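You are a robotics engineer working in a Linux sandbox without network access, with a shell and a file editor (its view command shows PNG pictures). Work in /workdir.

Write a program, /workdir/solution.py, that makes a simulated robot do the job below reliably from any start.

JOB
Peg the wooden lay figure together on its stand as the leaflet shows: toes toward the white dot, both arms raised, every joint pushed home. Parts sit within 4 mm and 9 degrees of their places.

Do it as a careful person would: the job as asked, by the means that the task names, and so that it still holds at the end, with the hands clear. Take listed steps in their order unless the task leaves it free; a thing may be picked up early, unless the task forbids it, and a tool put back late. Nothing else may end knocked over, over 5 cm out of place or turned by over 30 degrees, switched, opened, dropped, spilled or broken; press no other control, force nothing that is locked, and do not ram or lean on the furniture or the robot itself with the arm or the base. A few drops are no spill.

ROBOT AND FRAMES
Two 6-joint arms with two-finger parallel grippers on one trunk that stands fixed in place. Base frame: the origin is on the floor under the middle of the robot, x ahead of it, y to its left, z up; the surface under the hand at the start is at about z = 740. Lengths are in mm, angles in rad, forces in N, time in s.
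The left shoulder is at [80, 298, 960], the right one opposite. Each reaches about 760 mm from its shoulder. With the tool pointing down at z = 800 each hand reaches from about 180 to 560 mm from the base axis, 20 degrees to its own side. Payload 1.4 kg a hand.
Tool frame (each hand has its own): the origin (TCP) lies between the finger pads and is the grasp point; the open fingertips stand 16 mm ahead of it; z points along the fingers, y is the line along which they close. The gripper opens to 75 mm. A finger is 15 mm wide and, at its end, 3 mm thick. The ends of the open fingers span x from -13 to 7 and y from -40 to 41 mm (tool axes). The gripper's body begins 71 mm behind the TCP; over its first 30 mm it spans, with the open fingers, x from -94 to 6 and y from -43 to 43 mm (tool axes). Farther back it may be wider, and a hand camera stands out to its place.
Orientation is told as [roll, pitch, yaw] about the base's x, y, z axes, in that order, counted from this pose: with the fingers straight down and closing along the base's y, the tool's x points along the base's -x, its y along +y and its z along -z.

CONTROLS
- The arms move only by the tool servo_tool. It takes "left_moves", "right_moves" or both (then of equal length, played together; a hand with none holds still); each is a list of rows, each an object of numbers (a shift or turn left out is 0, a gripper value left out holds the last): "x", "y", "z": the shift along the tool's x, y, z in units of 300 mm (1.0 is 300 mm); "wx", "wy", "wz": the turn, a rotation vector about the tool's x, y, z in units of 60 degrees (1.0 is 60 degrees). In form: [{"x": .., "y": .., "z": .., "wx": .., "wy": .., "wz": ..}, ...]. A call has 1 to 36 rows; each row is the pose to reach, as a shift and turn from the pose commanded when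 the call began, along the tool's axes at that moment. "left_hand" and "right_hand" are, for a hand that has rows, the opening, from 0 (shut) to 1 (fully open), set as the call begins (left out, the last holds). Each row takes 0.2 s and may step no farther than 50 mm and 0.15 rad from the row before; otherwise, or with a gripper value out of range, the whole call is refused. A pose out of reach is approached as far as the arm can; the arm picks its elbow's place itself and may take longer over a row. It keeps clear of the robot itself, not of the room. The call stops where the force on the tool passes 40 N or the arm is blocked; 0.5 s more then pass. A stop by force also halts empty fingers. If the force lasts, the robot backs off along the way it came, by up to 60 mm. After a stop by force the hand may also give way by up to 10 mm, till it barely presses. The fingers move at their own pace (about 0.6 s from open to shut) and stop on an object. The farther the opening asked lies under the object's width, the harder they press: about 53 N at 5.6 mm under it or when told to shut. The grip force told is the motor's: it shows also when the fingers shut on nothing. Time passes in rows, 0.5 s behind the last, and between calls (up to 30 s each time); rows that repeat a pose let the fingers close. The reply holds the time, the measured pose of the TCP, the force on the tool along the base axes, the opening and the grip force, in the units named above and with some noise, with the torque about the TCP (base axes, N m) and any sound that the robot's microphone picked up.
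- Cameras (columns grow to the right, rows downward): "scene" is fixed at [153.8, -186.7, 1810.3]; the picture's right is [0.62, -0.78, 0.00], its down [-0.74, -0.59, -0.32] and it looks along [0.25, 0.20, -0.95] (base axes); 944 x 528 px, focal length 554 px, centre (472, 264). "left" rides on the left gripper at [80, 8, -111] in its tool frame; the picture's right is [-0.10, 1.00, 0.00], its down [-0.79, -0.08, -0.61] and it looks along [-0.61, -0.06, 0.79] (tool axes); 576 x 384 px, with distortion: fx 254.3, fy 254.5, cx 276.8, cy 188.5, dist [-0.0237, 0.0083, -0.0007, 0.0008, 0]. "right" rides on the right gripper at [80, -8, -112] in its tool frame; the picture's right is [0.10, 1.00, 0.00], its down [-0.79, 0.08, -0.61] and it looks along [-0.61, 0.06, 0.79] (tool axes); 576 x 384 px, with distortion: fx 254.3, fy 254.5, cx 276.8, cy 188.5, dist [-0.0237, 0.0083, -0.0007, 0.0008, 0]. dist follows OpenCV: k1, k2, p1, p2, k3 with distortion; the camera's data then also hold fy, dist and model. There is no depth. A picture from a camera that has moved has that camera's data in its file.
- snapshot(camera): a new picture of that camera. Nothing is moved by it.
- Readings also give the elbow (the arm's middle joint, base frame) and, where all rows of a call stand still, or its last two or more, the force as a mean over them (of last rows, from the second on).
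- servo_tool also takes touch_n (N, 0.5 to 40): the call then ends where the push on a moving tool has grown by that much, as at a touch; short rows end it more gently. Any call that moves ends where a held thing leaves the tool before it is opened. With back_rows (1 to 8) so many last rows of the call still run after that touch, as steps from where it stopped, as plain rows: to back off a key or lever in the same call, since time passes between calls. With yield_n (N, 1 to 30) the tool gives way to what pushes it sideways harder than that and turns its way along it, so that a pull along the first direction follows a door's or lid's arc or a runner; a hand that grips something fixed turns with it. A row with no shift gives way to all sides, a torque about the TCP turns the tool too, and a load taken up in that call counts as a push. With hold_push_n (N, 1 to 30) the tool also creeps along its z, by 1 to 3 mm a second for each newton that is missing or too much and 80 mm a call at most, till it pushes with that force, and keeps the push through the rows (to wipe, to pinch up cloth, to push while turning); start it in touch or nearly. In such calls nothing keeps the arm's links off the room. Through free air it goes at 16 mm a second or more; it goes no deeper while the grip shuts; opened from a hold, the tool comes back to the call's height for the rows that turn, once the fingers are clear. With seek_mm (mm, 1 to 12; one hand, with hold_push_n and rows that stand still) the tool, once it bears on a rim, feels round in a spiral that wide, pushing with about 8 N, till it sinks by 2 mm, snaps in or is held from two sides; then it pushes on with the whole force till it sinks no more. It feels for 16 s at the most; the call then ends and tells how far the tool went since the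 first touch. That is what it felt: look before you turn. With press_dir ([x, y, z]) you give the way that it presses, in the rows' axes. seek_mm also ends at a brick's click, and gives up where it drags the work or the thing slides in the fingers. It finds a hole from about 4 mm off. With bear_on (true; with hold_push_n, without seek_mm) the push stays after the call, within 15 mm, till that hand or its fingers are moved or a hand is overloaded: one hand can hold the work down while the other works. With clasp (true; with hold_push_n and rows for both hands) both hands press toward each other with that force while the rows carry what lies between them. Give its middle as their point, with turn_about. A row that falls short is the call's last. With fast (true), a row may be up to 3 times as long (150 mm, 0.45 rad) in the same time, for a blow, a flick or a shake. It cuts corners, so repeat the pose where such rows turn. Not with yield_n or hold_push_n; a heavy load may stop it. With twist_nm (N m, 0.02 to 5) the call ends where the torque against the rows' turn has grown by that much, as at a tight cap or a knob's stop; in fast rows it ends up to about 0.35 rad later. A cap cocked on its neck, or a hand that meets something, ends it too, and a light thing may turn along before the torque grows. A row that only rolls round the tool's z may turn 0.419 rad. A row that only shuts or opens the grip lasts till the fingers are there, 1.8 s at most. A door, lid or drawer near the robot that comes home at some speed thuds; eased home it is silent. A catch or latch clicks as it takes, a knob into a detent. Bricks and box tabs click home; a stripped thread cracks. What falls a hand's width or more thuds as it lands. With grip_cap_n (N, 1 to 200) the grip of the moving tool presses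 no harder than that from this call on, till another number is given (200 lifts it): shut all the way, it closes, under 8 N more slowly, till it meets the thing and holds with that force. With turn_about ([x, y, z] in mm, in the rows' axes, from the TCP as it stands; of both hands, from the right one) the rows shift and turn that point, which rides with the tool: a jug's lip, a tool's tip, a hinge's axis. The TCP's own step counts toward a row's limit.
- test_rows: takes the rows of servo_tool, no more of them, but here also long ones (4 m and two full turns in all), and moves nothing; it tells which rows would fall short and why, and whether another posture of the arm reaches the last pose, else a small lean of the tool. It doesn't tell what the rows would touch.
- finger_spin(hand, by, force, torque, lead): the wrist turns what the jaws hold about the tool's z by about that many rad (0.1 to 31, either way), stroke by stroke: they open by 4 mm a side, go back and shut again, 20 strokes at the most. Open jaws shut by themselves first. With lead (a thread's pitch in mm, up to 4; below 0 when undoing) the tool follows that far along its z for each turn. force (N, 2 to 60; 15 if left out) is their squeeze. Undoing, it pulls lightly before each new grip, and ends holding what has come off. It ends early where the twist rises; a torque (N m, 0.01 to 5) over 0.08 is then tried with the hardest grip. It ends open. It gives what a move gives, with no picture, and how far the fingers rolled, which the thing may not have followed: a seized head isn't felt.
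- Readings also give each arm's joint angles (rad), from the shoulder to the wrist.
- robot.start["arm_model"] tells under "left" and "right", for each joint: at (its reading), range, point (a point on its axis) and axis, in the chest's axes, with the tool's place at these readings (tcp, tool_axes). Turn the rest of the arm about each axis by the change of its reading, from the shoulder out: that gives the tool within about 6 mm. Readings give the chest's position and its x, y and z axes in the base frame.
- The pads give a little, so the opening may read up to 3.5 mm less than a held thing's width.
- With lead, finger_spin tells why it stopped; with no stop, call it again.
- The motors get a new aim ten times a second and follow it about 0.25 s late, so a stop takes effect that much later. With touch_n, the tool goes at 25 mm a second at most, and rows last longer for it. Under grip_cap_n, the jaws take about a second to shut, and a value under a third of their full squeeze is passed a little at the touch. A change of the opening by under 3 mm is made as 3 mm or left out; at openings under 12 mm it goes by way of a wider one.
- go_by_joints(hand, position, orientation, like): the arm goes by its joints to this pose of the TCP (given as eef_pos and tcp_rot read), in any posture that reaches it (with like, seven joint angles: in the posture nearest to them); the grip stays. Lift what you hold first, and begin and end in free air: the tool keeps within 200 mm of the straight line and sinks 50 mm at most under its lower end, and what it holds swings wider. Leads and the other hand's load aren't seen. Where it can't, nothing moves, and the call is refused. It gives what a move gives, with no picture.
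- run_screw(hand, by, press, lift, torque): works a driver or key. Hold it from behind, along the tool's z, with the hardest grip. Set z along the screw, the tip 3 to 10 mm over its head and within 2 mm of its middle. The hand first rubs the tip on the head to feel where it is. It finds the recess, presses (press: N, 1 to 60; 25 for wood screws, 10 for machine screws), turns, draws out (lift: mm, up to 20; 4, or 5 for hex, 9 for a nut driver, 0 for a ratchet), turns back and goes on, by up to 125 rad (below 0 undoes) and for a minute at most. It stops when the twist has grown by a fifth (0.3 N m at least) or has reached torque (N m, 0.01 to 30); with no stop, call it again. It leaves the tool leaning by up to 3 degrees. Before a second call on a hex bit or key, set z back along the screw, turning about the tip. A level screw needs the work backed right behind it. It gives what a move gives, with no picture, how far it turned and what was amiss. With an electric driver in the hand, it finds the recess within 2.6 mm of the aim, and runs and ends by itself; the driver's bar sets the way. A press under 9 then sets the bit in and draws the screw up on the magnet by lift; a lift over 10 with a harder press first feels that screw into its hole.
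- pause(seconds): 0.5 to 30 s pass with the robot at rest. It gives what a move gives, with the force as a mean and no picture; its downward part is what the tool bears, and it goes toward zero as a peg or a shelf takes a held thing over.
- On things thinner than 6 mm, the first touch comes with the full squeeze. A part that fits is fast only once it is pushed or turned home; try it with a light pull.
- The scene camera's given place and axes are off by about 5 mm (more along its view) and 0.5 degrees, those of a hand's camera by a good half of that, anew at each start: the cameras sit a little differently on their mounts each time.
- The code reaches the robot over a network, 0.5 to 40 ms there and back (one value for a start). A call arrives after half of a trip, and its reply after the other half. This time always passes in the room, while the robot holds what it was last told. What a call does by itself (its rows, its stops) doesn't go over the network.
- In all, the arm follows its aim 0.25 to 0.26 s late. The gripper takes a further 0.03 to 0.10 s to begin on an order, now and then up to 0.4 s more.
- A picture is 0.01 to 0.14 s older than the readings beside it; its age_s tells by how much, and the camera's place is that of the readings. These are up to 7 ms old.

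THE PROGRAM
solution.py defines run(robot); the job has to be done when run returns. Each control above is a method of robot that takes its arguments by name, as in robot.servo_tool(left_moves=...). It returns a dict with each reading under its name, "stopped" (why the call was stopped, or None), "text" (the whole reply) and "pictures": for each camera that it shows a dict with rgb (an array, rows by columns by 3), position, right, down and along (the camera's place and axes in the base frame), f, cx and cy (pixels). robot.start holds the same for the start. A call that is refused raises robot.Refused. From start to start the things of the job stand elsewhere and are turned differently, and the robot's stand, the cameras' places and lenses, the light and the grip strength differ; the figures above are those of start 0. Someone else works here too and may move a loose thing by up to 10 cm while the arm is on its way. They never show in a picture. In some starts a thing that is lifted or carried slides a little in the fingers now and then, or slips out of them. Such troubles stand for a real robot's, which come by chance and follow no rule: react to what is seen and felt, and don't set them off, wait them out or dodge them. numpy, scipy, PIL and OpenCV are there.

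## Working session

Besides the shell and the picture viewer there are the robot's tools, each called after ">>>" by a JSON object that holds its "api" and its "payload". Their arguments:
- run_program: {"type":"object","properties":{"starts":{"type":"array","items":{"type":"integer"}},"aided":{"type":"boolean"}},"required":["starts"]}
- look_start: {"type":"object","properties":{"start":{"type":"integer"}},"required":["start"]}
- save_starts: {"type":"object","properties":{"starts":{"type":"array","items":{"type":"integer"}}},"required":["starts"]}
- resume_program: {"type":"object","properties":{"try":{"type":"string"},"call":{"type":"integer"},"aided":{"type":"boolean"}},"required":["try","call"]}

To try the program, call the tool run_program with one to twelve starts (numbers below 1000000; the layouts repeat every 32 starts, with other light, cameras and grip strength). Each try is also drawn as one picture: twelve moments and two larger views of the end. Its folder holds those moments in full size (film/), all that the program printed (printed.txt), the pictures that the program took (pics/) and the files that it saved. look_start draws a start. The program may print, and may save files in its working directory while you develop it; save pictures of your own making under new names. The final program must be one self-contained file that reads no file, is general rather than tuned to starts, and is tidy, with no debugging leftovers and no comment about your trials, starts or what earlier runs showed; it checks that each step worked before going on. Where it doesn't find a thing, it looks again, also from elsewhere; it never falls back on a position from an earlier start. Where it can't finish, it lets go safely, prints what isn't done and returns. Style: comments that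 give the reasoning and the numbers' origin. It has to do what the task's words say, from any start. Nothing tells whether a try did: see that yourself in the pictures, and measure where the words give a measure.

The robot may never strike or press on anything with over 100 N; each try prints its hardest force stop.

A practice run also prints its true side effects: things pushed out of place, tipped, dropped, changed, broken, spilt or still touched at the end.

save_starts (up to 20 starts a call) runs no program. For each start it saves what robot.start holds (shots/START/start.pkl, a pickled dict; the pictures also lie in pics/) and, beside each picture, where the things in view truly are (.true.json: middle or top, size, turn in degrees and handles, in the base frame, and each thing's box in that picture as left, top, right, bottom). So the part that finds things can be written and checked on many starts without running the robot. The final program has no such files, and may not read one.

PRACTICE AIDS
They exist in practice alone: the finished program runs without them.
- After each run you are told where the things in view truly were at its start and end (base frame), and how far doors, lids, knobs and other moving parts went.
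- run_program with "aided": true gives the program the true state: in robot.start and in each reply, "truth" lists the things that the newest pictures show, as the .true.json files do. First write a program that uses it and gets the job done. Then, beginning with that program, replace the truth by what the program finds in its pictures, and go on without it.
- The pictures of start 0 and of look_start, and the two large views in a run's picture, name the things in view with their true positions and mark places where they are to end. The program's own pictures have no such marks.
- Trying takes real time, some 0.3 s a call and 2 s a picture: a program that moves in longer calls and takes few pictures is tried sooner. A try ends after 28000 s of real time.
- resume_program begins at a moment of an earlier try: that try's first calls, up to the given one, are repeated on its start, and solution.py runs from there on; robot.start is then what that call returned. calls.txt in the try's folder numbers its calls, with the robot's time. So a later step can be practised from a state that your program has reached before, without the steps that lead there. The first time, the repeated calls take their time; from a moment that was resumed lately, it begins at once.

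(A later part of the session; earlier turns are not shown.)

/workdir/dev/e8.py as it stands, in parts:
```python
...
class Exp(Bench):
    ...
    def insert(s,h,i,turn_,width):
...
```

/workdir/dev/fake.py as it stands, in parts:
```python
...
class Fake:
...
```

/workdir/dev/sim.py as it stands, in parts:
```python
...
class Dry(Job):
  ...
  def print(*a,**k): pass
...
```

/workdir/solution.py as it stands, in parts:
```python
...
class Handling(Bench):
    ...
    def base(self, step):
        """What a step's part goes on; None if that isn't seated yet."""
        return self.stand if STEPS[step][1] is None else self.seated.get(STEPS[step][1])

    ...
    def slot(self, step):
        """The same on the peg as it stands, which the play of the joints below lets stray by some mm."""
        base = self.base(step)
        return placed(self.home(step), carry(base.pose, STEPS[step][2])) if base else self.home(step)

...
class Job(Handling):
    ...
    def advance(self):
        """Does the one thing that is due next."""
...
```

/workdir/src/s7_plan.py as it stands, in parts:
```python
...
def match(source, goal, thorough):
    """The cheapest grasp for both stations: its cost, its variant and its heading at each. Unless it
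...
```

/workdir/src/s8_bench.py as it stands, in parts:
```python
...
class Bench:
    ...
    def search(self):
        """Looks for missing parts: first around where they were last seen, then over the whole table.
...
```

View /workdir/v/s29b.jpg

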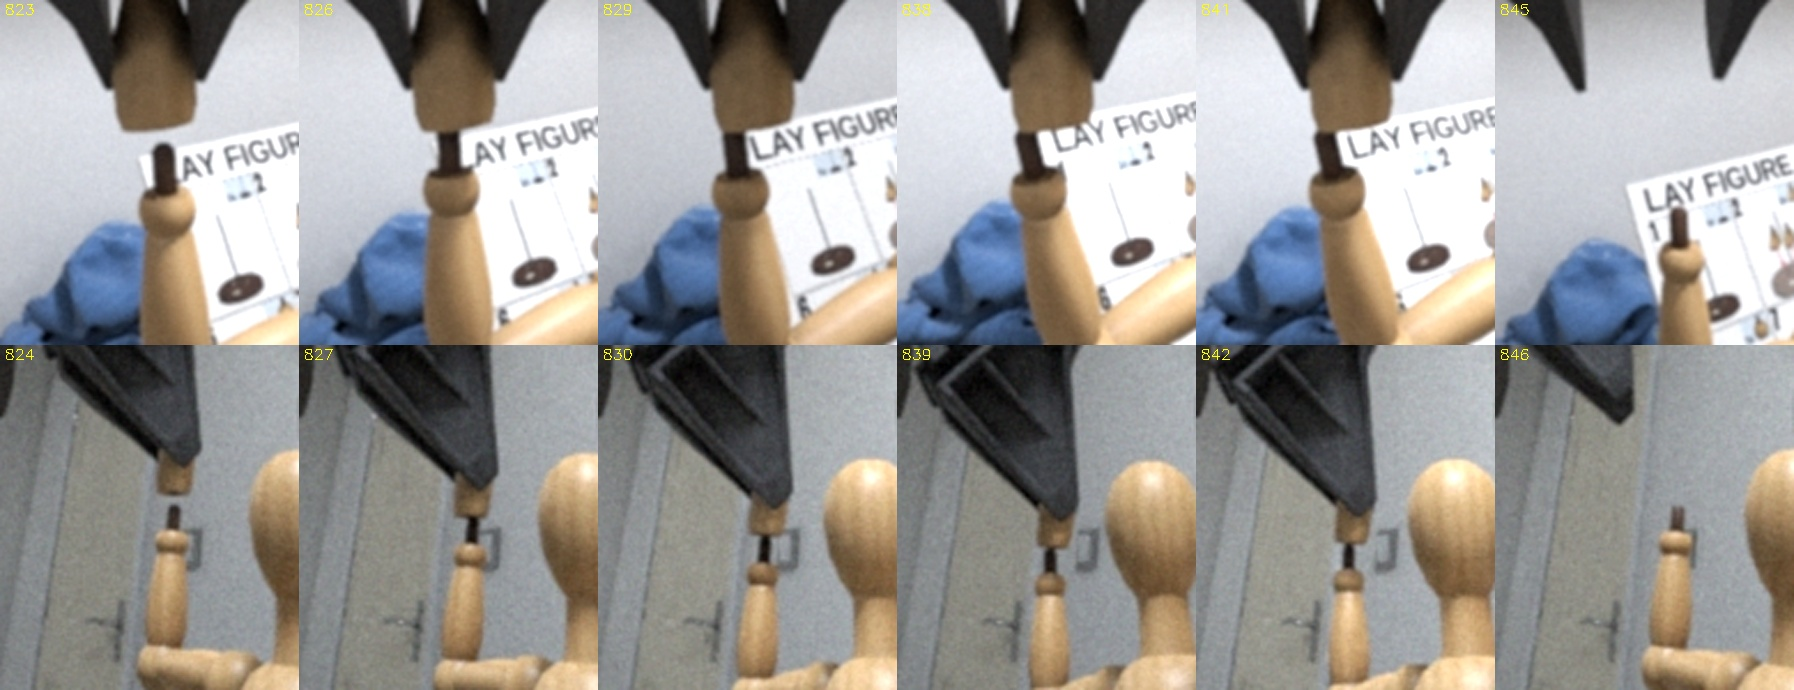

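```bash
cd /workdir && cat dev/thr.py dev/state.py dev/tiles.py | cut -c1-200; ls runs/035_start22 | head -30 | tr '\n' ' '; ls runs/035_start22 | wc -l; du -sh runs/035_start22; grep -n -A32 "^def refit" src/s5s_search.py; sed -n 95,200p src/s4_shapes.py
```

```text
import sys,re,glob,collections
import numpy as np
sys.argv=[sys.argv[0],sys.argv[1]]
sys.path.insert(0,'/workdir/dev')
import seats
from seats import rows,top
A=[]
for r in rows:
    E=np.array(r['e']);t=top[r['pick'][0]]
    if not len(E): continue
    s=1 if r['pick'][1]=='l' else -1
    u=np.array([.57*s,.82]);v=np.array([.82,-.57*s])*s
    for k in range(1,len(E)):
        if E[k,2]<t+1.2 and E[k-1,2]>=t+1.2:
            f=-1 if r['step'] in (12,14,16) else 1
            h=f*E[k-1,:2];c=f*E[k,:2]
            A.append((r['pick'][0],r['pick'][1],r['step'],h@u,h@v,c@u,c@v,E[k,2]<t-2.7,E[k-1,2]-t,r['run']))
for name,grp in (('legs',('shin','thigh')),('waist/torso',('waist','torso')),('top',('neck','head')),('rigid',('foot','pelvis')),('arms',('arm','forearm','hand'))):
    G=[a for a in A if a[0] in grp];print(name,len(G))
    X=np.array([a[3:9] for a in G],float)
    for j,lab in ((0,'u'),(1,'v')):
        print('  ',lab,*['[%.1f,%.1f) %d/%d'%(lo,lo+.4,X[(X[:,j]>=lo)&(X[:,j]<lo+.4),4].sum(),((X[:,j]>=lo)&(X[:,j]<lo+.4)).sum()) for lo in np.arange(-2,1.6,.4)])
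    ok=X[:,4]>0
    print('   hover mean ok',X[ok,:2].mean(0).round(2),'miss',X[~ok,:2].mean(0).round(2),'contact miss',X[~ok,2:4].mean(0).round(2),'sd of change',(X[~ok,2:4]-X[~ok,:2]).std(0).round(2))
import io
class _P(pickle.Pickler):
    def persistent_id(s,o):
        if isinstance(o,Rec): return ('robot',)
        if isinstance(o,Shape): return ('jaws',)+o.key if o.name=='gripper' else ('shape',o.name)
        if isinstance(o,type) and o.__name__ in globals() and globals()[o.__name__] is o and o.__module__ not in('numpy','builtins') and not o.__module__.startswith('scipy'): return ('class',o.__name_
    def reducer_override(s,o):
        if isinstance(o,(Bench,Hand,Calibration,Body,View)):
            d=dict(o.__dict__)
            if isinstance(o,View): d['cache']={}
            return (copyreg._reconstructor,(type(o),object,None),d)
        return NotImplemented
import copyreg
def dump(obj,name):
    with open(name,'wb') as f: _P(f).dump(obj)
def undump(name,robot):
    class U(pickle.Unpickler):
        def persistent_load(s,p):
            if p[0]=='robot': return robot
            if p[0]=='jaws': return jaw_shape(*p[1:])
            if p[0]=='shape': return {x.name:x for x in SHAPES+[STAND]}[p[1]]
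            return globals()[p[1]]
    return U(open(name,'rb')).load()

_js=jaw_shape
def jaw_shape(*k):
    x=_js(*k);x.key=k;return x
CEN={'foot':(0,-14,16.5),'arm':(26.2,0,14.5)}
BYNAME={s.name:s for s in SHAPES+[STAND]}
def crop(v,c,r,n=300):
    eye=v.pose[:3,3];d=c-eye;L=norm(d);d=d/L;right=unit(np.cross(d,UP));down=np.cross(d,right)
    g=(np.arange(n)-(n-1)/2)/(n/2)*r;P=c+g[None,:,None]*right+g[:,None,None]*down
    uv=v.project(P).astype(np.float32)
    return cv2.remap(v.rgb,uv[...,0],uv[...,1],cv2.INTER_CUBIC),(lambda Q:(lambda q:np.stack([q@right,q@down],-1)/(q@d)[...,None]*L/r*(n/2)+(n-1)/2)(Q-eye))
STRIP=[]
def tile(v,c,bodies,text,r=50,n=220):
    im,pr=crop(v,c,r,n)
    for b in bodies:
        if not v.shows(b.centre,b.shape.radius): continue
        for q in pr(carry(b.pose,visible_outline(v,b,bodies,5)[0])): cv2.circle(im,tuple(np.round(q*16).astype(int).tolist()),9,(0,255,0),-1,cv2.LINE_AA,4)
    cv2.putText(im,text,(3,14),0,.45,(255,255,0),1);STRIP.append(im)
def flush(name,n=6):
    if not STRIP: return
    while len(STRIP)%n: STRIP.append(STRIP[0]*0)
    cv2.imwrite(name+'.jpg',np.vstack([np.hstack(STRIP[i:i+n]) for i in range(0,len(STRIP),n)])[...,::-1]);STRIP.clear()
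call0050.pkl call0081.pkl call0096.pkl call0133.pkl call0164.pkl call0191.pkl call0218.pkl call0246.pkl call0262.pkl call0313.pkl call0316.pkl call0326.pkl call0375.pkl call0411.pkl call0414.pkl call0423.pkl call0471.pkl call0511.pkl call0544.pkl call0573.pkl call0602.pkl call0628.pkl call0644.pkl call0677.pkl call0692.pkl call0723.pkl calls.txt d0096.jpg d0262.jpg d0644.jpg 78
158M	runs/035_start22
108:def refit(body, views, others, keep_views=False):
109-    """Fits a body; where that fails, once more from the best pose within twice its spread."""
110-    before, wide = body.pose, Body(body.shape, body.pose, 2 * body.spread)
111-    fit([body], views, others)
112-    if body.support < 0.65:
113-        scatter_search(wide, views)
114-        wide.spread = body.spread
115-        fit([wide], views, [other for other in others if other is not body])
116-        if wide.support > body.support + 0.1:
117-            body.pose = wide.pose
118-    fit([body], views, others, (2.5, 1.5), keep_views)
119-    if not body.shape.period:
120-        body.pose = body.pose @ turn(2, -gap(before, body.pose)[5] * DEG)
121-
122-
123-def find_leaflet(views):
124-    """The leaflet's pose, by the step from white to not white along its lower and side edges."""
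125-    rim = np.array([(0, y, 0, 0, 0, 1) for y in range(-195, 196, 30)] +
126-                   [(0, s * 210, z, 0, -s, 0) for z in range(10, 130, 15) for s in (1, -1)])
127-    points = np.r_[rim[:, :3] + 3 * rim[:, 3:], rim[:, :3] - 3 * rim[:, 3:]]
128-    whites = [np.where(view.covered, np.nan, np.log(view.smooth.min(2) + 10)) for view in views]
129-    best = np.zeros(3)
130-    for steps in ((6, 8, 2.5), (1.5, 1, .5)):
131-        options = best + grid(range(-4, 5), range(-14, 15), range(-3, 4)) * steps
132-        poses = placed(turn(2, options[:, 2] * DEG), LEAFLET[:3, 3] + options * [1, 1, 0]) @ placed(LEAFLET, 0)
133-        contrast = 0
134-        for view, white in zip(views, whites):
135-            uv = view.project(carry(poses, points))
136-            inner, outer = np.split(np.where(view.inside(uv), sample(white, uv), np.nan), 2, 1)
137-            contrast = contrast + np.nansum(np.clip(inner - outer, -.5, .5), 1)
138-        best = options[contrast.argmax()]
139-    return poses[contrast.argmax()]
140-
        self.corners = np.concatenate([p.corners for p in self.pieces])
        self.centre = (self.corners.min(0) + self.corners.max(0)) / 2
        self.radius = norm(self.corners - self.centre).max()
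        # Each resting pose, the upright one first.
        self.rests = [self.lowered(turn(1, tilt * DEG) @ turn(2, -azimuth * DEG)) for tilt, azimuth in ((0, 0), *lies)]

    def lowered(self, M):
        """The same turn, with the shape's middle over the origin of a level surface that it touches."""
        return shift(*-carry(M, self.centre)[:2], -carry(M, self.corners)[:, 2].min()) @ M

    def skin(self):
        return np.concatenate([p.skin() for p in self.pieces])

    def balls(self):
        return np.concatenate([p.balls() for p in self.pieces])


X, Y = np.eye(3)[:2]
FOOT = Shape('foot', 2 * np.pi, [(13, X, 19.5, 0), (16, None, 18.5, .5), (29, None, 6, 6)],
             lathe((0, 10), (7, 10), (14, 9.3), (21, 8)),
             np.array([(s * x, -y, k * (16.4 - 0.325 * y)) for s in (1, -1) for k in (0, 1)
                       for x, y in ((8.6, 4.7), (9.8, 18.3), (10.3, 24.5), (9.2, 32.5), (4.3, 38))]),
             peg(0, 21), lies=[(96, 0), (96, 180)])
SHIN = Shape('shin', 0, [(34, None, 21.4, 0), (55.7, None, 19.4, 1.5)],
             lathe((0, 7), (10, 8.3), (20, 9.7), (30, 10.5), (36, 10.7), (42, 10), (48, 7)),
             bead(55.7, 9.7, 48, 62), peg(0, 62), lies=[(88, 0)])
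THIGH = Shape('thigh', 0, [(41, None, 26, 0), (58, None, 22.6, 1.5)],
              lathe((0, 9.1), (12, 10.5), (24, 11.7), (36, 12.9), (46, 13.1), (51, 8.2)),
              bead(58.1, 11.3, 50, 66), peg(0, 66), lies=[(85, 0)])
PELVIS = Shape('pelvis', np.pi, [(16, Y, 36, 0), (16, X, 67, 2), (44, X, 6, 5), (44, Y, 6, 5)],
               lathe((0, 33.5, 17.6), (8, 33.5, 18.1), (20, 33.3, 18), (28, 30.3, 16.4), (36, 22.8, 12.3),
                     sides=32, power=3.), peg(0, 36, True), lies=[(90, 90)])
WAIST = Shape('waist ball', np.pi / 2, [(13, None, 31, 0), (30, X, 6, 4), (30, Y, 6, 4)],
              bead(11, 15.5, 0, 22), peg(0, 22, True), lies=[(116, 0)])
TORSO = Shape('torso', np.pi, [(34, Y, 39.6, 0), (66, None, 6, 3), (10, X, 70, ROUGH + 6)],
              lathe((0, 25.6, 13.7), (10, 31.3, 16), (20, 35.7, 18.2), (30, 39.1, 19.8), (40, 39.9, 19.9), sides=32),
              lathe((40, 20, 19.1), (48, 18.6, 18.2), (54, 15.3, 14.8), (58, 9.2, 9.2)),
              peg(0, 58), peg(32, 40, True, 13.5), peg(-32, 40, True, 13.5), lies=[(84, 90), (107, 90)])
NECK = Shape('neck', 0, [(12, None, 16, 0), (25, None, 6, 4)],
             lathe((0, 8.9), (6, 7.8)), lathe((6, 7.8), (17, 8)), peg(0, 17), lies=[(93, 0)])
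HEAD = Shape('head', 0, [(25, None, 32.6, 0)],
             lathe((0, 8.1), (6, 11.8), (13, 14.7), (21, 16.3), (28, 16.3), (35, 14.2), (41, 9.7), (44, 2.5)),
             lies=[(82, 0)])
ARM = Shape('arm', 2 * np.pi, [(11, None, 22, 0), ((19, 0, 10), Y, 17.8, .3), ((53, 0, 10.5), None, 20.8, 1.5),
                               ((53, 0, 25), None, 6, 4)],
            bead(8.6, 11.1, 0, 19.6), bead(9.5, 10.4, 0, 17.2, 53),
            lathe((8, 7.5), (19, 8.9), (32, 8), (46, 6.6), sides=16)[:, [2, 0, 1]] + [0, 0, 9.5],
            peg(53, 17.2), lies=[(113, 90), (113, -90)])
FOREARM = Shape('forearm', 0, [(14, None, 17, 0), (40, None, 14.4, 1.5)],
                lathe((0, 7), (8, 8.6), (16, 8.4), (26, 7.1), (34, 6.1)), bead(39.9, 7.2, 34, 44),
                peg(0, 44), lies=[(93, 0)])
HAND = Shape('hand', np.pi, [(height, turn(2, angle * DEG)[:3, 0], size * width, extra + cost)
                             for height, size, extra in ((13, 1, 0), (18, .99, .3))
                             for angle, width, cost in ((0, 22.4, 0), (90, 14.2, 0), (15, 22, 1.3), (-15, 22, 1.3))],
             lathe((0, 9.8, 6.2), (6, 10.9, 7.1), (14, 11.2, 7.1), (23, 10.2, 6.6), (30, 8.1, 5.3), (36, 3.3, 2.1)),
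             lies=[(96, 90)])
STAND = Shape('stand', 2 * np.pi, [], Piece(lathe((0, 64), (13.5, 64), (18, 59), (20, 52), sides=48), OTHER),
              Piece(lathe((20, 1.95), (187, 1.95), sides=8), OTHER), peg(19, 20, True, 10), peg(-19, 20, True, 10))
STAND.balls = np.r_[[(0, 0, z, 2.5) for z in range(21, 187, 3)], [(x, 0, 26, 5) for x in (19, -19)]]

# The leaflet's steps in their order: the part, the step that it sits on (None: the stand), its place
# there and its turn. Steps of the same shape may be done in either order.
STEPS = [(FOOT, None, (19, 0, 20), 0), (FOOT, None, (-19, 0, 20), 0),
         (SHIN, 0, (0, 0, 21), 0), (SHIN, 1, (0, 0, 21), 0),
         (THIGH, 2, (0, 0, 62), 0), (THIGH, 3, (0, 0, 62), 0),
         (PELVIS, None, (0, 0, 169), 0), (WAIST, 6, (0, 0, 36), 0), (TORSO, 7, (0, 0, 22), 0),
         (NECK, 8, (0, 0, 58), 0), (HEAD, 9, (0, 0, 17), 0),
         (ARM, 8, (32, 0, 40), 0), (ARM, 8, (-32, 0, 40), np.pi),
         (FOREARM, 11, (53, 0, 17.2), 0), (FOREARM, 12, (53, 0, 17.2), 0),
         (HAND, 13, (0, 0, 44), 0), (HAND, 14, (0, 0, 44), 0)]


class Body:
    """A shape somewhere, with the spread (mm and degrees, in the board's axes) of what is known of its pose.

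    A rare stance has to fit the pictures better than a plain one, by its doubt."""

    def __init__(self, shape, pose, spread=(2, 2, .6, 1, 1, 6), doubt=0.):
        self.shape, self.pose, self.spread, self.doubt = shape, pose, np.array(spread, float), doubt
        self.support, self.points, self.peg = 0, 0, 1

    @property
    def there(self):
        """Whether the last fit has found it. An arm that has rolled over only differs by its peg."""
        return self.support > THERE and self.peg > 0.4

    @property
    def centre(self):
        return carry(self.pose, self.shape.centre)

    @property
    def balls(self):
        return moved_balls(self.pose, self.shape.balls)

    @property
    def tilt(self):
        return np.arccos(np.clip(self.pose[2, 2], -1, 1))


def moved_balls(M, balls):
    return np.c_[carry(M, balls[:, :3]), balls[:, 3]]
```

```bash
cd /workdir && cat dev/fake.py dev/rec.py dev/aid.py | cut -c1-220; sed -n 1,94p src/s4_shapes.py | grep -n -A22 "def crossing"
```

```text
# replays a recorded run with its own solution.py; hook(G) may patch it
import os,sys,glob,pickle,json,re
os.environ['OMP_NUM_THREADS']='1';os.environ['OPENBLAS_NUM_THREADS']='1'
import cv2,numpy as np
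class Fake:
    class Refused(Exception): pass
    def __init__(s,run):
        s.L=pickle.load(open('/workdir/runs/%s/log.pkl'%run,'rb'));s.start=s.L[0]['r'];s.k=0
        n=sum(e['kind']=='snapshot' for e in s.L);s.F=iter(sorted(glob.glob('/workdir/runs/%s/pics/*.png'%run),key=lambda f:int(f.split('/')[-1].split('_')[0])));
        s.P={}
        for f in s.F: s.P[int(f.split('/')[-1].split('_')[0]),f[:-4].split('_')[-1]]=f
        s.order=sorted(s.P)
    def __getattr__(s,name):
        def call(**kw):
            s.k+=1;e=s.L[s.k];assert e['kind']==name,(s.k,name,e['kind']);r=dict(e['r'])
            if name=='snapshot':
                f=s.next(kw['camera']);d=json.load(open(f[:-4]+'.json'));d['rgb']=cv2.imread(f)[...,::-1].copy();r['pictures']={kw['camera']:d}
            return r
        return call
    def next(s,cam):
        if 'Q' not in s.__dict__: s.Q=[k for k in s.order if k[0]>0]
        k=s.Q.pop(0);assert k[1]==cam,(k,cam);return s.P[k]
def replay(run,hook):
    os.makedirs('/tmp/rp/'+run,exist_ok=True);os.chdir('/tmp/rp/'+run)
    G={'__name__':'sol'};exec(compile(open('/workdir/runs/%s/solution.py'%run).read(),'sol','exec'),G)
    G['dump']=lambda *a:0;G['tile']=lambda *a:0;G['flush']=lambda *a:0;G['save']=lambda:0
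    R=Fake(run);hook(G,R);G['run'](R)
import pickle,time
LOG=[]
SHAPES=list(dict.fromkeys(step[0] for step in STEPS))
class Rec:
    """records every call"""
    def __init__(s,robot):
        s._r=robot;s.start=robot.start;s.Refused=robot.Refused;s.n=0;s.tag='';LOG.append(dict(kind='start',r=robot.start))
    def __getattr__(s,name):
        def call(**kw):
            t=time.time();r=getattr(s._r,name)(**kw);s.n+=1;s.last=r
            LOG.append(dict(kind=name,kw=kw,r={k:v for k,v in r.items() if k!="pictures"},n=s.n,real=time.time()-t,tag=s.tag));return r
        return call
def save(): pickle.dump(LOG,open('log.pkl','wb'))
OUT=open('out.txt','w')
def say(*a): print(*a,file=OUT,flush=True)
np.set_printoptions(precision=2,suppress=True,linewidth=170)
def extra(r): return [l for l in r['text'].split('\n') if not l.startswith(('clock','left_','right_','chest','stops so','left joints','right joints'))]
import traceback,resource
def deg(x): return round(float(x)/DEG)
_follow=Hand.follow
def follow(s,rows,*a,**k):
    _follow(s,rows,*a,**k);s.track=(s.cal.tool(s.joints)[:3,3]-s.cal.tool(rows[-1])[:3,3])
Hand.follow=follow
_note=Hand.note
def note(s,r): _note(s,r);s.force=np.array(r[s.name+'_force'],float)
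Hand.note=note
def nm(t): return t['name'][7:]
class Aid(Job):
    origin=None;step=None
    def seen(s,since=0):
        return list({(t['name'],tuple(t['centre'])):t for e in LOG[since:] for t in e['r'].get('truth',[]) if e['kind']!='start'}.values())
    def at(s): return 'call %d t %.0f'%(s.robot.n,next((e['r']['clock'] for e in LOG[::-1] if e['r'].get('clock') is not None),0))
    def show(s,r=100,c=(0,0),since=-2,only=None):
        if s.origin is not None: say('   truth',*['%s(%d %d %d y%d t%d)'%(nm(t)[:4],*np.round(np.array(t['centre'])-s.origin),t['yaw'],t['tilt']) for t in sorted(s.seen(since),key=lambda t:t['centre'][2]) if nm(t) in BYN
    def get_bearings(s):
        if RESUME: return
        Job.get_bearings(s);T=s.seen();b=[t for t in T if t['name']=='figure stand']
        if T: s.origin=np.array([*b[0]['centre'][:2],751.]) if b else np.r_[np.median([min((np.array(t['centre'])-b.centre for t in T if nm(t)==b.shape.name),key=lambda d:norm(d[:2]+s.hands[0].from_base[:2,3])) for b in 
        say('origin',s.origin,len(s.loose),'stand',gap(turn(2,-np.pi/2),s.stand.pose),'%.2f'%s.stand.support,s.at())
    def take_stock(s,views):
        old=list(s.loose);m=[x.name for x in s.missing];n0=len(LOG);Job.take_stock(s,views);new=[b for b in s.loose if b not in old]
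        say('STOCK',len(views),'views; wanted',m if len(m)<6 else len(m),'lost',[b.shape.name for b in old if b not in s.loose],'found',len(new),*['%s(%d %d t%d s%.2f)'%(b.shape.name[:4],*b.centre[:2],deg(b.tilt),b.suppo
        if len(m)<6: s.show(2000,since=n0-3,only=m)
    def pick(s,part,leg):
        G=leg.grasp;say('PICK',part.shape.name,leg.hand.name,part.centre.round(),'pitch',deg(np.arctan2(-G[2,0],-G[2,2])),'w %.0f/%.0f'%(leg.width,leg.opening)+' ROUGH'*bool(leg.rough),'cost %.1f'%leg.cost,s.at());p0=par
        s.step=None
        try: r=Job.pick(s,part,leg)
        finally: flush('p%04d'%s.robot.n)
        if r: say('   width',leg.hand.width,'hold',gap(inv(leg.grasp),leg.hand.hold).round(1),'%.2f'%part.support)
        else: say('   not taken',gap(p0,part.pose).round(1),'%.2f'%part.support,part.points)
        if r and DROP and DROP(s,part): s.doom=leg.hand
        return r
    def sight_part(s,hand,part,learn):
        p0=part.pose;Job.sight_part(s,hand,part,learn);say('   sight',gap(p0,part.pose).round(1),'drift',gap(np.eye(4),hand.drift).round(1),'%.2f'%part.support,part.points,'peg %.2f'%part.peg);tile(s.view,part.centre,[pa
        if not learn: s.show(25,part.centre)
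    def look(s,*a,**k):
        s.view=Job.look(s,*a,**k);return s.view
    def measure_hold(s,h,*a):
        p=h.hold;Job.measure_hold(s,h,*a);say('   hold change',gap(p,h.hold).round(1),'%.2f'%h.held.support);s.show(30,h.held.centre);tile(s.view,h.held.centre,[h.held],'h%d'%s.robot.n)
    def put_down(s,h,pose):
        say('   put down at',pose[:3,3].round(),s.at())
        try: Job.put_down(s,h,pose)
        finally: flush('d%04d'%s.robot.n)
    def lay_aside(s,h): say('LAY');Job.lay_aside(s,h)
    def hand_over(s,leg):
        say('   hand over; pitch',deg(np.arccos(-leg.relay.grasp[2,2])),s.at());s.step=None
        try: Job.hand_over(s,leg)
        finally: flush('o%04d'%s.robot.n)
        h=leg.relay.hand;say('   width',h.width,leg.relay.width,'hold',gap(inv(leg.relay.grasp),h.hold).round(1),'%.2f'%h.held.support)
    def seat(s,h,step,pose):
        s.step=step;s.twist=turn(2,gap(s.slot(step),pose)[5]*DEG);say('   SEAT',step,s.at())
        try: Job.seat(s,h,step,pose)
        finally: s.show(120);flush('s%04d_%02d'%(s.robot.n,step));s.step=None
    def observe(s,part,spread,arrived=(),earlier=()):
        if s.step is None:
            p0=part.pose;views=Job.observe(s,part,spread,arrived,earlier);say('     o',gap(p0,part.pose).round(1),'%.2f'%part.support)
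            for v in views.values(): tile(v,part.centre,[part],'%d'%s.robot.n)
            return views
        par=s.seated.get(STEPS[s.step][1],s.stand);p0=par.pose;views=Job.observe(s,part,spread,arrived,earlier);h=[x for x in s.hands if x.held is part];sl=s.slot(s.step)
        T=[np.array(t['centre'])-s.origin-part.centre for t in s.seen(-2) if nm(t)==part.shape.name] if s.origin is not None else []
        say('     e',gap(sl,part.pose@inv(s.twist) if h else part.pose).round(1),'%.2f'%part.support,'par',gap(p0,par.pose).round(1),'%.2f'%par.support,*(('F',h[0].force.round(),'tell',[round(s.telling(v,part,sl[:3,3]+12
        for v in views.values(): tile(v,sl[:3,3]+[0,0,10],[part]+[b for b in s.figure if b is not part],'%d'%s.robot.n)
        return views
    def review(s):
        old=dict(s.seated);Job.review(s)
        say('AUDIT',s.at(),'unseated',[k for k in old if k not in s.seated],'loose',len(s.loose),*['%d:%s s%.2f'%(k,gap(s.slot(k),b.pose).round(1),b.support) for k,b in sorted(old.items()) if b.support<.65 or norm(gap(s.
    def recover(s,t):
        say('TROUBLE',t,s.at(),*[h.pose[:3,3].round() for h in s.hands]);Job.recover(s,t)
    def advance(s):
        if len(s.seated)>=LAST: raise Done
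        s.n=s.robot.n;s.view=None;dump(s,'call%04d.pkl'%s.n);Job.advance(s)
    doom=None
    def travel(s,hand,joints,opening=None):
        if s.doom is hand and hand.held:
            s.doom=None;q=hand.joints;f=RNG.uniform(.1,1);P=subdivide(s.space(hand).route(q,joints,hand.width,hand.load,10),10,.05);hand.follow(s.space(hand).paced(P[[0,int(f*(len(P)-1))]],hand.width,hand.load));say('FOR
        return Job.travel(s,hand,joints,opening)
    def verdict(s):
        if s.origin is None: return
        n0=len(LOG)
        for c in ('scene','left','right'): s.robot.snapshot(camera=c)
        T={(nm(t),tuple(t['centre'])):t for e in LOG[-16:] for t in e['r'].get('truth',[]) if nm(t) in BYNAME}.values();J=copy.copy(s);J.seated={};J.stand=Body(STAND,turn(2,-np.pi/2));bad=[];worst=np.zeros(2)
        for k,st in enumerate(STEPS):
            c=Body(st[0],J.slot(k)).centre;t=min((t for t in T if nm(t)==st[0].name),key=lambda t:norm(np.array(t['centre'])-s.origin-c),default=None)
            if t is None: bad.append('%d unseen'%k);continue
            d=np.array(t['centre'])-s.origin-c;yaw=wrap(t['yaw']*DEG-np.arctan2(J.slot(k)[1,0],J.slot(k)[0,0]),st[0].period)/DEG if st[0].period else 0
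            worst=np.maximum(worst,[norm(d),max(abs(yaw),t['tilt'])])
            if norm(d)>3 or abs(yaw)>4 or t['tilt']>3: bad.append('%s%d %s y%.0f t%d'%(st[0].name,k,d.round(),yaw,t['tilt']))
        say('END verdict',worst.round(1),bad)
class Done(Exception): pass
RESUME=None;LAST=99;DROP=None;RNG=np.random.default_rng()
def run(robot):
    robot=Rec(robot)
    if RESUME: s=undump(RESUME,robot);robot.n=s.n;robot.last=robot.start;l,r=s.hands;l.other,r.other=r,l;[s.__dict__.setdefault(k,v) for k,v in dict(plumb=turn(2,-np.pi/2),unfound=0,tries=collections.Counter()).items()]
    else: s=Aid(robot)
    try:
        try: s.assemble()
        except Trouble as e: say('TROUBLE giving up',e)
        if len(s.seated)==17: s.verdict()
        s.finish()
    except Done: pass
    except Exception:
        say(traceback.format_exc());print('crash')
    say('END',len(s.seated),s.at(),'cpu %.0f'%time.process_time(),'MB',resource.getrusage(0).ru_maxrss//1024);save()
42:    def crossing(self, eye, points, grown=0.):
43-        """Where the ray from eye through each point (at 1) enters the piece; inf where it misses."""
44-        rays = points - eye
45-        found = np.full(len(points), np.inf)
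46-        near = norm(np.cross(unit(rays), self.centre - eye)) < self.radius + max(grown, 0)
47-        if near.any():
48-            height, rate = self.planes[:, :3] @ eye + self.planes[:, 3] - grown, rays[near] @ self.planes[:, :3].T
49-            at = -height / np.where(rate == 0, 1e-9, rate)
50-            enter, leave = np.where(rate < 0, at, 0).max(1), np.where(rate >= 0, at, np.inf).min(1)
51-            found[near] = np.where(enter < leave, enter, np.inf)
52-        return found
53-
54-    def skin(self):
55-        """Points all over the surface, about 2 mm apart."""
56-        faces = self.corners[self.hull.simplices]
57-        mixes = np.random.default_rng(0).dirichlet([.7] * 3, 1 + 6000 // len(faces))
58-        points = np.r_[self.corners, (mixes @ faces).reshape(-1, 3)]
59-        return points[np.unique(points // 2.5, axis=0, return_index=True)[1]]
60-
61-    def balls(self):
62-        """A few balls that stand for the piece to within about 1.5 mm."""
63-        bare = self.skin()
64-        half = np.ptp(self.corners, axis=0) / 2
```

```bash
cd /workdir && grep -h "^END [0-9]" runs/035_*/out.txt runs/033_*/out.txt; cat > dev/grab.py <<'E'
# replays seats from the saved moments and keeps each observation of a held part at its seat
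import sys;sys.path.insert(0,'/workdir/dev')
from fake import *
import time
for run in sys.argv[1:]:
    os.makedirs('/tmp/rp/'+run,exist_ok=True);os.chdir('/tmp/rp/'+run)
    G={'__name__':'sol'};exec(compile(open('/workdir/runs/%s/solution.py'%run).read(),'sol','exec'),G)
    dump=G['dump'];G['dump']=lambda *a:0;G['tile']=lambda *a:0;G['flush']=lambda *a:0
    R=Fake(run);out=[];old=G['Aid'].observe
    def observe(s,part,*a,**k):
        views=old(s,part,*a,**k)
        if s.step is not None and any(h.held is part for h in s.hands):
            z=G['gap'](s.slot(s.step),part.pose)[2]
            if z<G['entry'](s.step)+1.5:
                c=G['copy'].copy;base=s.base(s.step);V=[c(v) for v in views.values()]
                for v in V: v.hand=None;v.cache={};v.covered=None
                out.append(dict(run=run,n=s.robot.n,step=s.step,z=z,part=c(part),base=c(base),others=[c(b) for b in s.figure if b is not base],views=V))
        return views
    G['Aid'].observe=observe
    t=time.time()
    for f in sorted(glob.glob('/workdir/runs/%s/call*.pkl'%run)):
        rec=G['Rec'](R);s=G['undump'](f,rec)
        if len(s.seated)<7 or len(s.seated)==17: continue
        l,r=s.hands;l.other,r.other=r,l
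        R.k=rec.n=s.n;R.Q=[k for k in R.order if k[0]>0][sum(e['kind']=='snapshot' for e in R.L[:s.n+1]):]
        try: s.advance()
        except Exception as e: print(run,f[-8:],repr(e)[:80],flush=True)
    dump(out,'/tmp/rp/%s.obs'%run);print(run,len(out),time.time()-t,flush=True)
E
(python3 dev/grab.py 035_start22 035_start24 035_start26 033_start17 > /tmp/g1.txt 2>&1 &) ; (python3 dev/grab.py 035_start23 035_start25 033_start18 033_start19 > /tmp/g2.txt 2>&1 &) ; sleep 5; cat /tmp/g1.txt /tmp/g2.txt
```

```text
END 17 call 739 t 1066 cpu 186 MB 488
END 17 call 729 t 1040 cpu 160 MB 477
END 17 call 821 t 1088 cpu 147 MB 446
END 17 call 815 t 989 cpu 119 MB 403
END 17 call 907 t 1243 cpu 162 MB 447
END 0 call 14 t 14 cpu 1 MB 137
END 17 call 889 t 1268 cpu 192 MB 457
END 10 call 1203 t 1836 cpu 328 MB 454
END 17 call 832 t 1070 cpu 214 MB 446
END 17 call 839 t 1162 cpu 198 MB 483
END 17 call 819 t 1134 cpu 230 MB 433
END 17 call 1429 t 1710 cpu 225 MB 450
```

```bash
cd /workdir && python3 - <<'E'
import glob,re
for f in sorted(glob.glob('runs/0[23]*/out.txt')):
    L=open(f).read().split('\n')
    for i,l in enumerate(L):
        m=re.match(r'TROUBLE the ([a-z ]+) has left the (\w+) hand call \d+ t \d+ (\[.*?\]) (\[.*?\])',l)
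        g=re.match(r'FORCED.*',l)
        if m or g:
            name=m[1] if m else ''
            pos=(m[3] if m[2]=='left' else m[4]) if m else l[:70]
            nxt=[re.search(r'found \d+ (.*?)call',x) for x in L[i:i+30] if x.startswith('STOCK')]
            nxt=[x[1][:30] for x in nxt if x and x[1].strip()][:1]
            ctx=[x.strip()[:22] for x in L[max(i-25,0):i] if re.match(r'\s*(SEAT|PICK|hand over|put down|e \[)',x)][-1:]
            print(f[5:17],name,pos,nxt,ctx)
E
cat /tmp/g1.txt /tmp/g2.txt
```

```text
022_start2/o torso [-180.   89.   85.] ['tors(169 333 t86 s0.79) '] ['PICK torso left [164. ']
022_start2/o torso [-114.  -77.  150.] ['tors(198 325 t86 s0.79) '] ['hand over; pitch 90 ca']
027_start2/o torso [-180.   31.   65.] [] ['put down at [-180.   3']
028_start2/o torso [154. 334.  45.] ['tors(189 333 t85 s0.75) '] ['PICK torso left [173. ']
029_start2/o torso [133. 339.  27.] ['tors(162 336 t85 s0.75) '] ['PICK torso left [151. ']
030_start0/o head [-174.   85.   60.] ['head(-182 108 t88 s0.96) '] ['PICK head left [-174. ']
030_start10/ arm [-101. -205.   97.] ['arm(-94 -220 t1 s0.90) '] ['SEAT 11 call 584 t 711']
030_start4/o hand [ -7. -84. 376.] ['hand(134 305 t98 s0.80) '] ['e [-1.1  0.  26.5  0.3']
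030_start5/o forearm [-68. -95. 212.] ['fore(-103 -85 t93 s0.88) '] ['SEAT 13 call 575 t 803']
030_start6/o thigh [146. 115.  45.] ['thig(142 154 t86 s0.91) '] ['PICK thigh left [142. ']
031_start11/  FORCED DROP [-60.  30. 243.] ['tors(141 318 t2 s0.77) '] ['SEAT 7 call 404 t 513']
031_start12/  FORCED DROP [-198. -153.   80.] ['foot(-207 -165 t0 s0.90) '] ['put down at [-168.  -9']
031_start12/  FORCED DROP [ -2. -76. 124.] ['shin(-8 -100 t85 s0.93) '] ['SEAT 2 call 152 t 239']
031_start12/  FORCED DROP [-35. 180. 108.] ['thig(-90 154 t86 s0.97) '] ['SEAT 5 call 262 t 417']
031_start12/  FORCED DROP [-34. -63. 224.] ['wais(-120 -190 t112 s0.92) '] ['SEAT 7 call 416 t 638']
031_start12/  FORCED DROP [-47. 146. 184.] ['tors(20 144 t85 s0.91) neck(46'] ['SEAT 8 call 558 t 843']
031_start12/  FORCED DROP [ -1.  94. 298.] ['neck(-12 104 t94 s0.92) '] ['SEAT 9 call 631 t 977']
031_start12/  FORCED DROP [ 64. 155. 201.] ['arm(57 172 t1 s0.95) '] ['SEAT 12 call 831 t 126']
031_start14/  FORCED DROP [-13. -36. 148.] ['shin(-49 -117 t84 s0.95) '] ['SEAT 2 call 180 t 239']
031_start14/  FORCED DROP [ -7. -61. 161.] ['thig(-8 -115 t86 s0.91) '] ['SEAT 4 call 246 t 359']
031_start14/  FORCED DROP [ 25. 113. 283.] ['tors(69 186 t84 s0.78) fore(26'] ['SEAT 8 call 446 t 635']
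031_start14/ torso [ 63. 189.  40.] ['tors(53 192 t85 s0.77) '] ['PICK torso left [ 69. ']
031_start3/o  FORCED DROP [ 31.  45. 304.] ['tors(39 38 t1 s0.90) '] ['SEAT 8 call 330 t 406']
031_start3/o  FORCED DROP [116. 118. 182.] ['arm(145 97 t1 s0.78) '] ['SEAT 12 call 502 t 621']
031_start3/o  FORCED DROP [ -6. 156. 153.] ['fore(-28 182 t93 s0.96) '] ['SEAT 14 call 586 t 762']
031_start3/o  FORCED DROP [-125.  307.  167.] ['hand(-147 316 t98 s0.90) '] ['SEAT 15 call 742 t 974']
031_start7/o  FORCED DROP [-54. 165. 134.] ['foot(-23 180 t95 s0.96) '] ['put down at [-168.  17']
031_start7/o  FORCED DROP [-129.  -68.  106.] ['tors(-128 -72 t1 s0.91) '] ['put down at [-105. -18']
031_start7/o  FORCED DROP [-116.  128.   55.] ['neck(-114 128 t1 s0.92) '] ['put down at [-105.  12']
031_start7/o  FORCED DROP [ 60. 253.  73.] ['shin(99 219 t84 s0.87) '] ['put down at [ 60. 255.']
031_start9/o  FORCED DROP [-50. -56. 198.] ['neck(144 234 t2 s0.79) '] ['SEAT 7 call 326 t 480']
032_start39/  FORCED LAY 25 [-174. -154.   37.] ['foot(-178 -181 t95 s0.90) '] ['PICK foot right [  4. ']
032_start39/ foot [-181. -143.   64.] ['foot(-178 -181 t95 s0.90) '] ['PICK foot right [  4. ']
032_start39/  FORCED LAY 50 [-19. 235.  69.] ['tors(54 186 t86 s0.68) '] ['PICK torso left [-78. ']
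032_start39/ torso [-21. 250.  86.] ['tors(54 186 t86 s0.68) '] ['PICK torso left [-78. ']
032_start39/ arm [-164.  -83.  177.] ['arm(-138 -29 t3 s0.80) '] ['PICK arm right [-137. ']
032_start40/  FORCED LAY 80 [-47. 230.  82.] ['arm(7 174 t2 s0.80) '] ['PICK arm left [-138. -']
032_start40/ arm [-52. 245. 109.] ['arm(7 174 t2 s0.80) '] ['PICK arm left [-138. -']
032_start45/  FORCED LAY 80 [-64. 206.  90.] ['foot(-33 216 t1 s0.95) '] ['PICK foot right [  -5.']
032_start45/ foot [-64. 186. 112.] ['foot(-33 216 t1 s0.95) '] ['PICK foot right [  -5.']
032_start45/ arm [-40. -76. 135.] ['arm(-15 -105 t3 s0.77) '] ['SEAT 11 call 465 t 685']
032_start45/ arm [ -42. -130.   85.] ['arm(2 -103 t2 s0.77) '] ['hand over; pitch 75 ca']
032_start46/  FORCED LAY 80 [ -64. -318.   85.] ['arm(-50 -280 t0 s0.89) '] ['PICK arm right [-110. ']
032_start46/ arm [ -78. -333.  108.] ['arm(-50 -280 t0 s0.89) '] ['PICK arm right [-110. ']
033_start16/ hand [-177.   45.  150.] ['hand(-152 57 t96 s0.94) '] ['put down at [-180.    ']
033_start17/ pelvis [-175.   77.   55.] ['pelv(-172 79 t1 s0.87) '] ['PICK pelvis right [-17']
033_start17/ arm [-143.  -90.   66.] ['arm(-134 -91 t0 s0.90) wais(7 '] ['put down at [-94. -90.']
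033_start19/ pelvis [-200.   36.   58.] ['pelv(-197 34 t0 s0.84) '] ['PICK pelvis left [-196']
033_start19/ pelvis [-62.  -4. 205.] ['pelv(-129 -15 t89 s0.91) '] ['SEAT 6 call 258 t 352']
035_start25/ foot [-132.  199.   69.] ['foot(-127 179 t1 s0.93) '] ['PICK foot left [-132. ']
035_start26/ torso [ 13. 127. 216.] ['tors(85 199 t85 s0.87) '] ['SEAT 8 call 323 t 481']
035_start26/ head [ 15. -83. 288.] ['head(34 -137 t88 s0.87) '] ['SEAT 10 call 423 t 636']
035_start23 0503.pkl Trouble('the arm does not show in its place')
```

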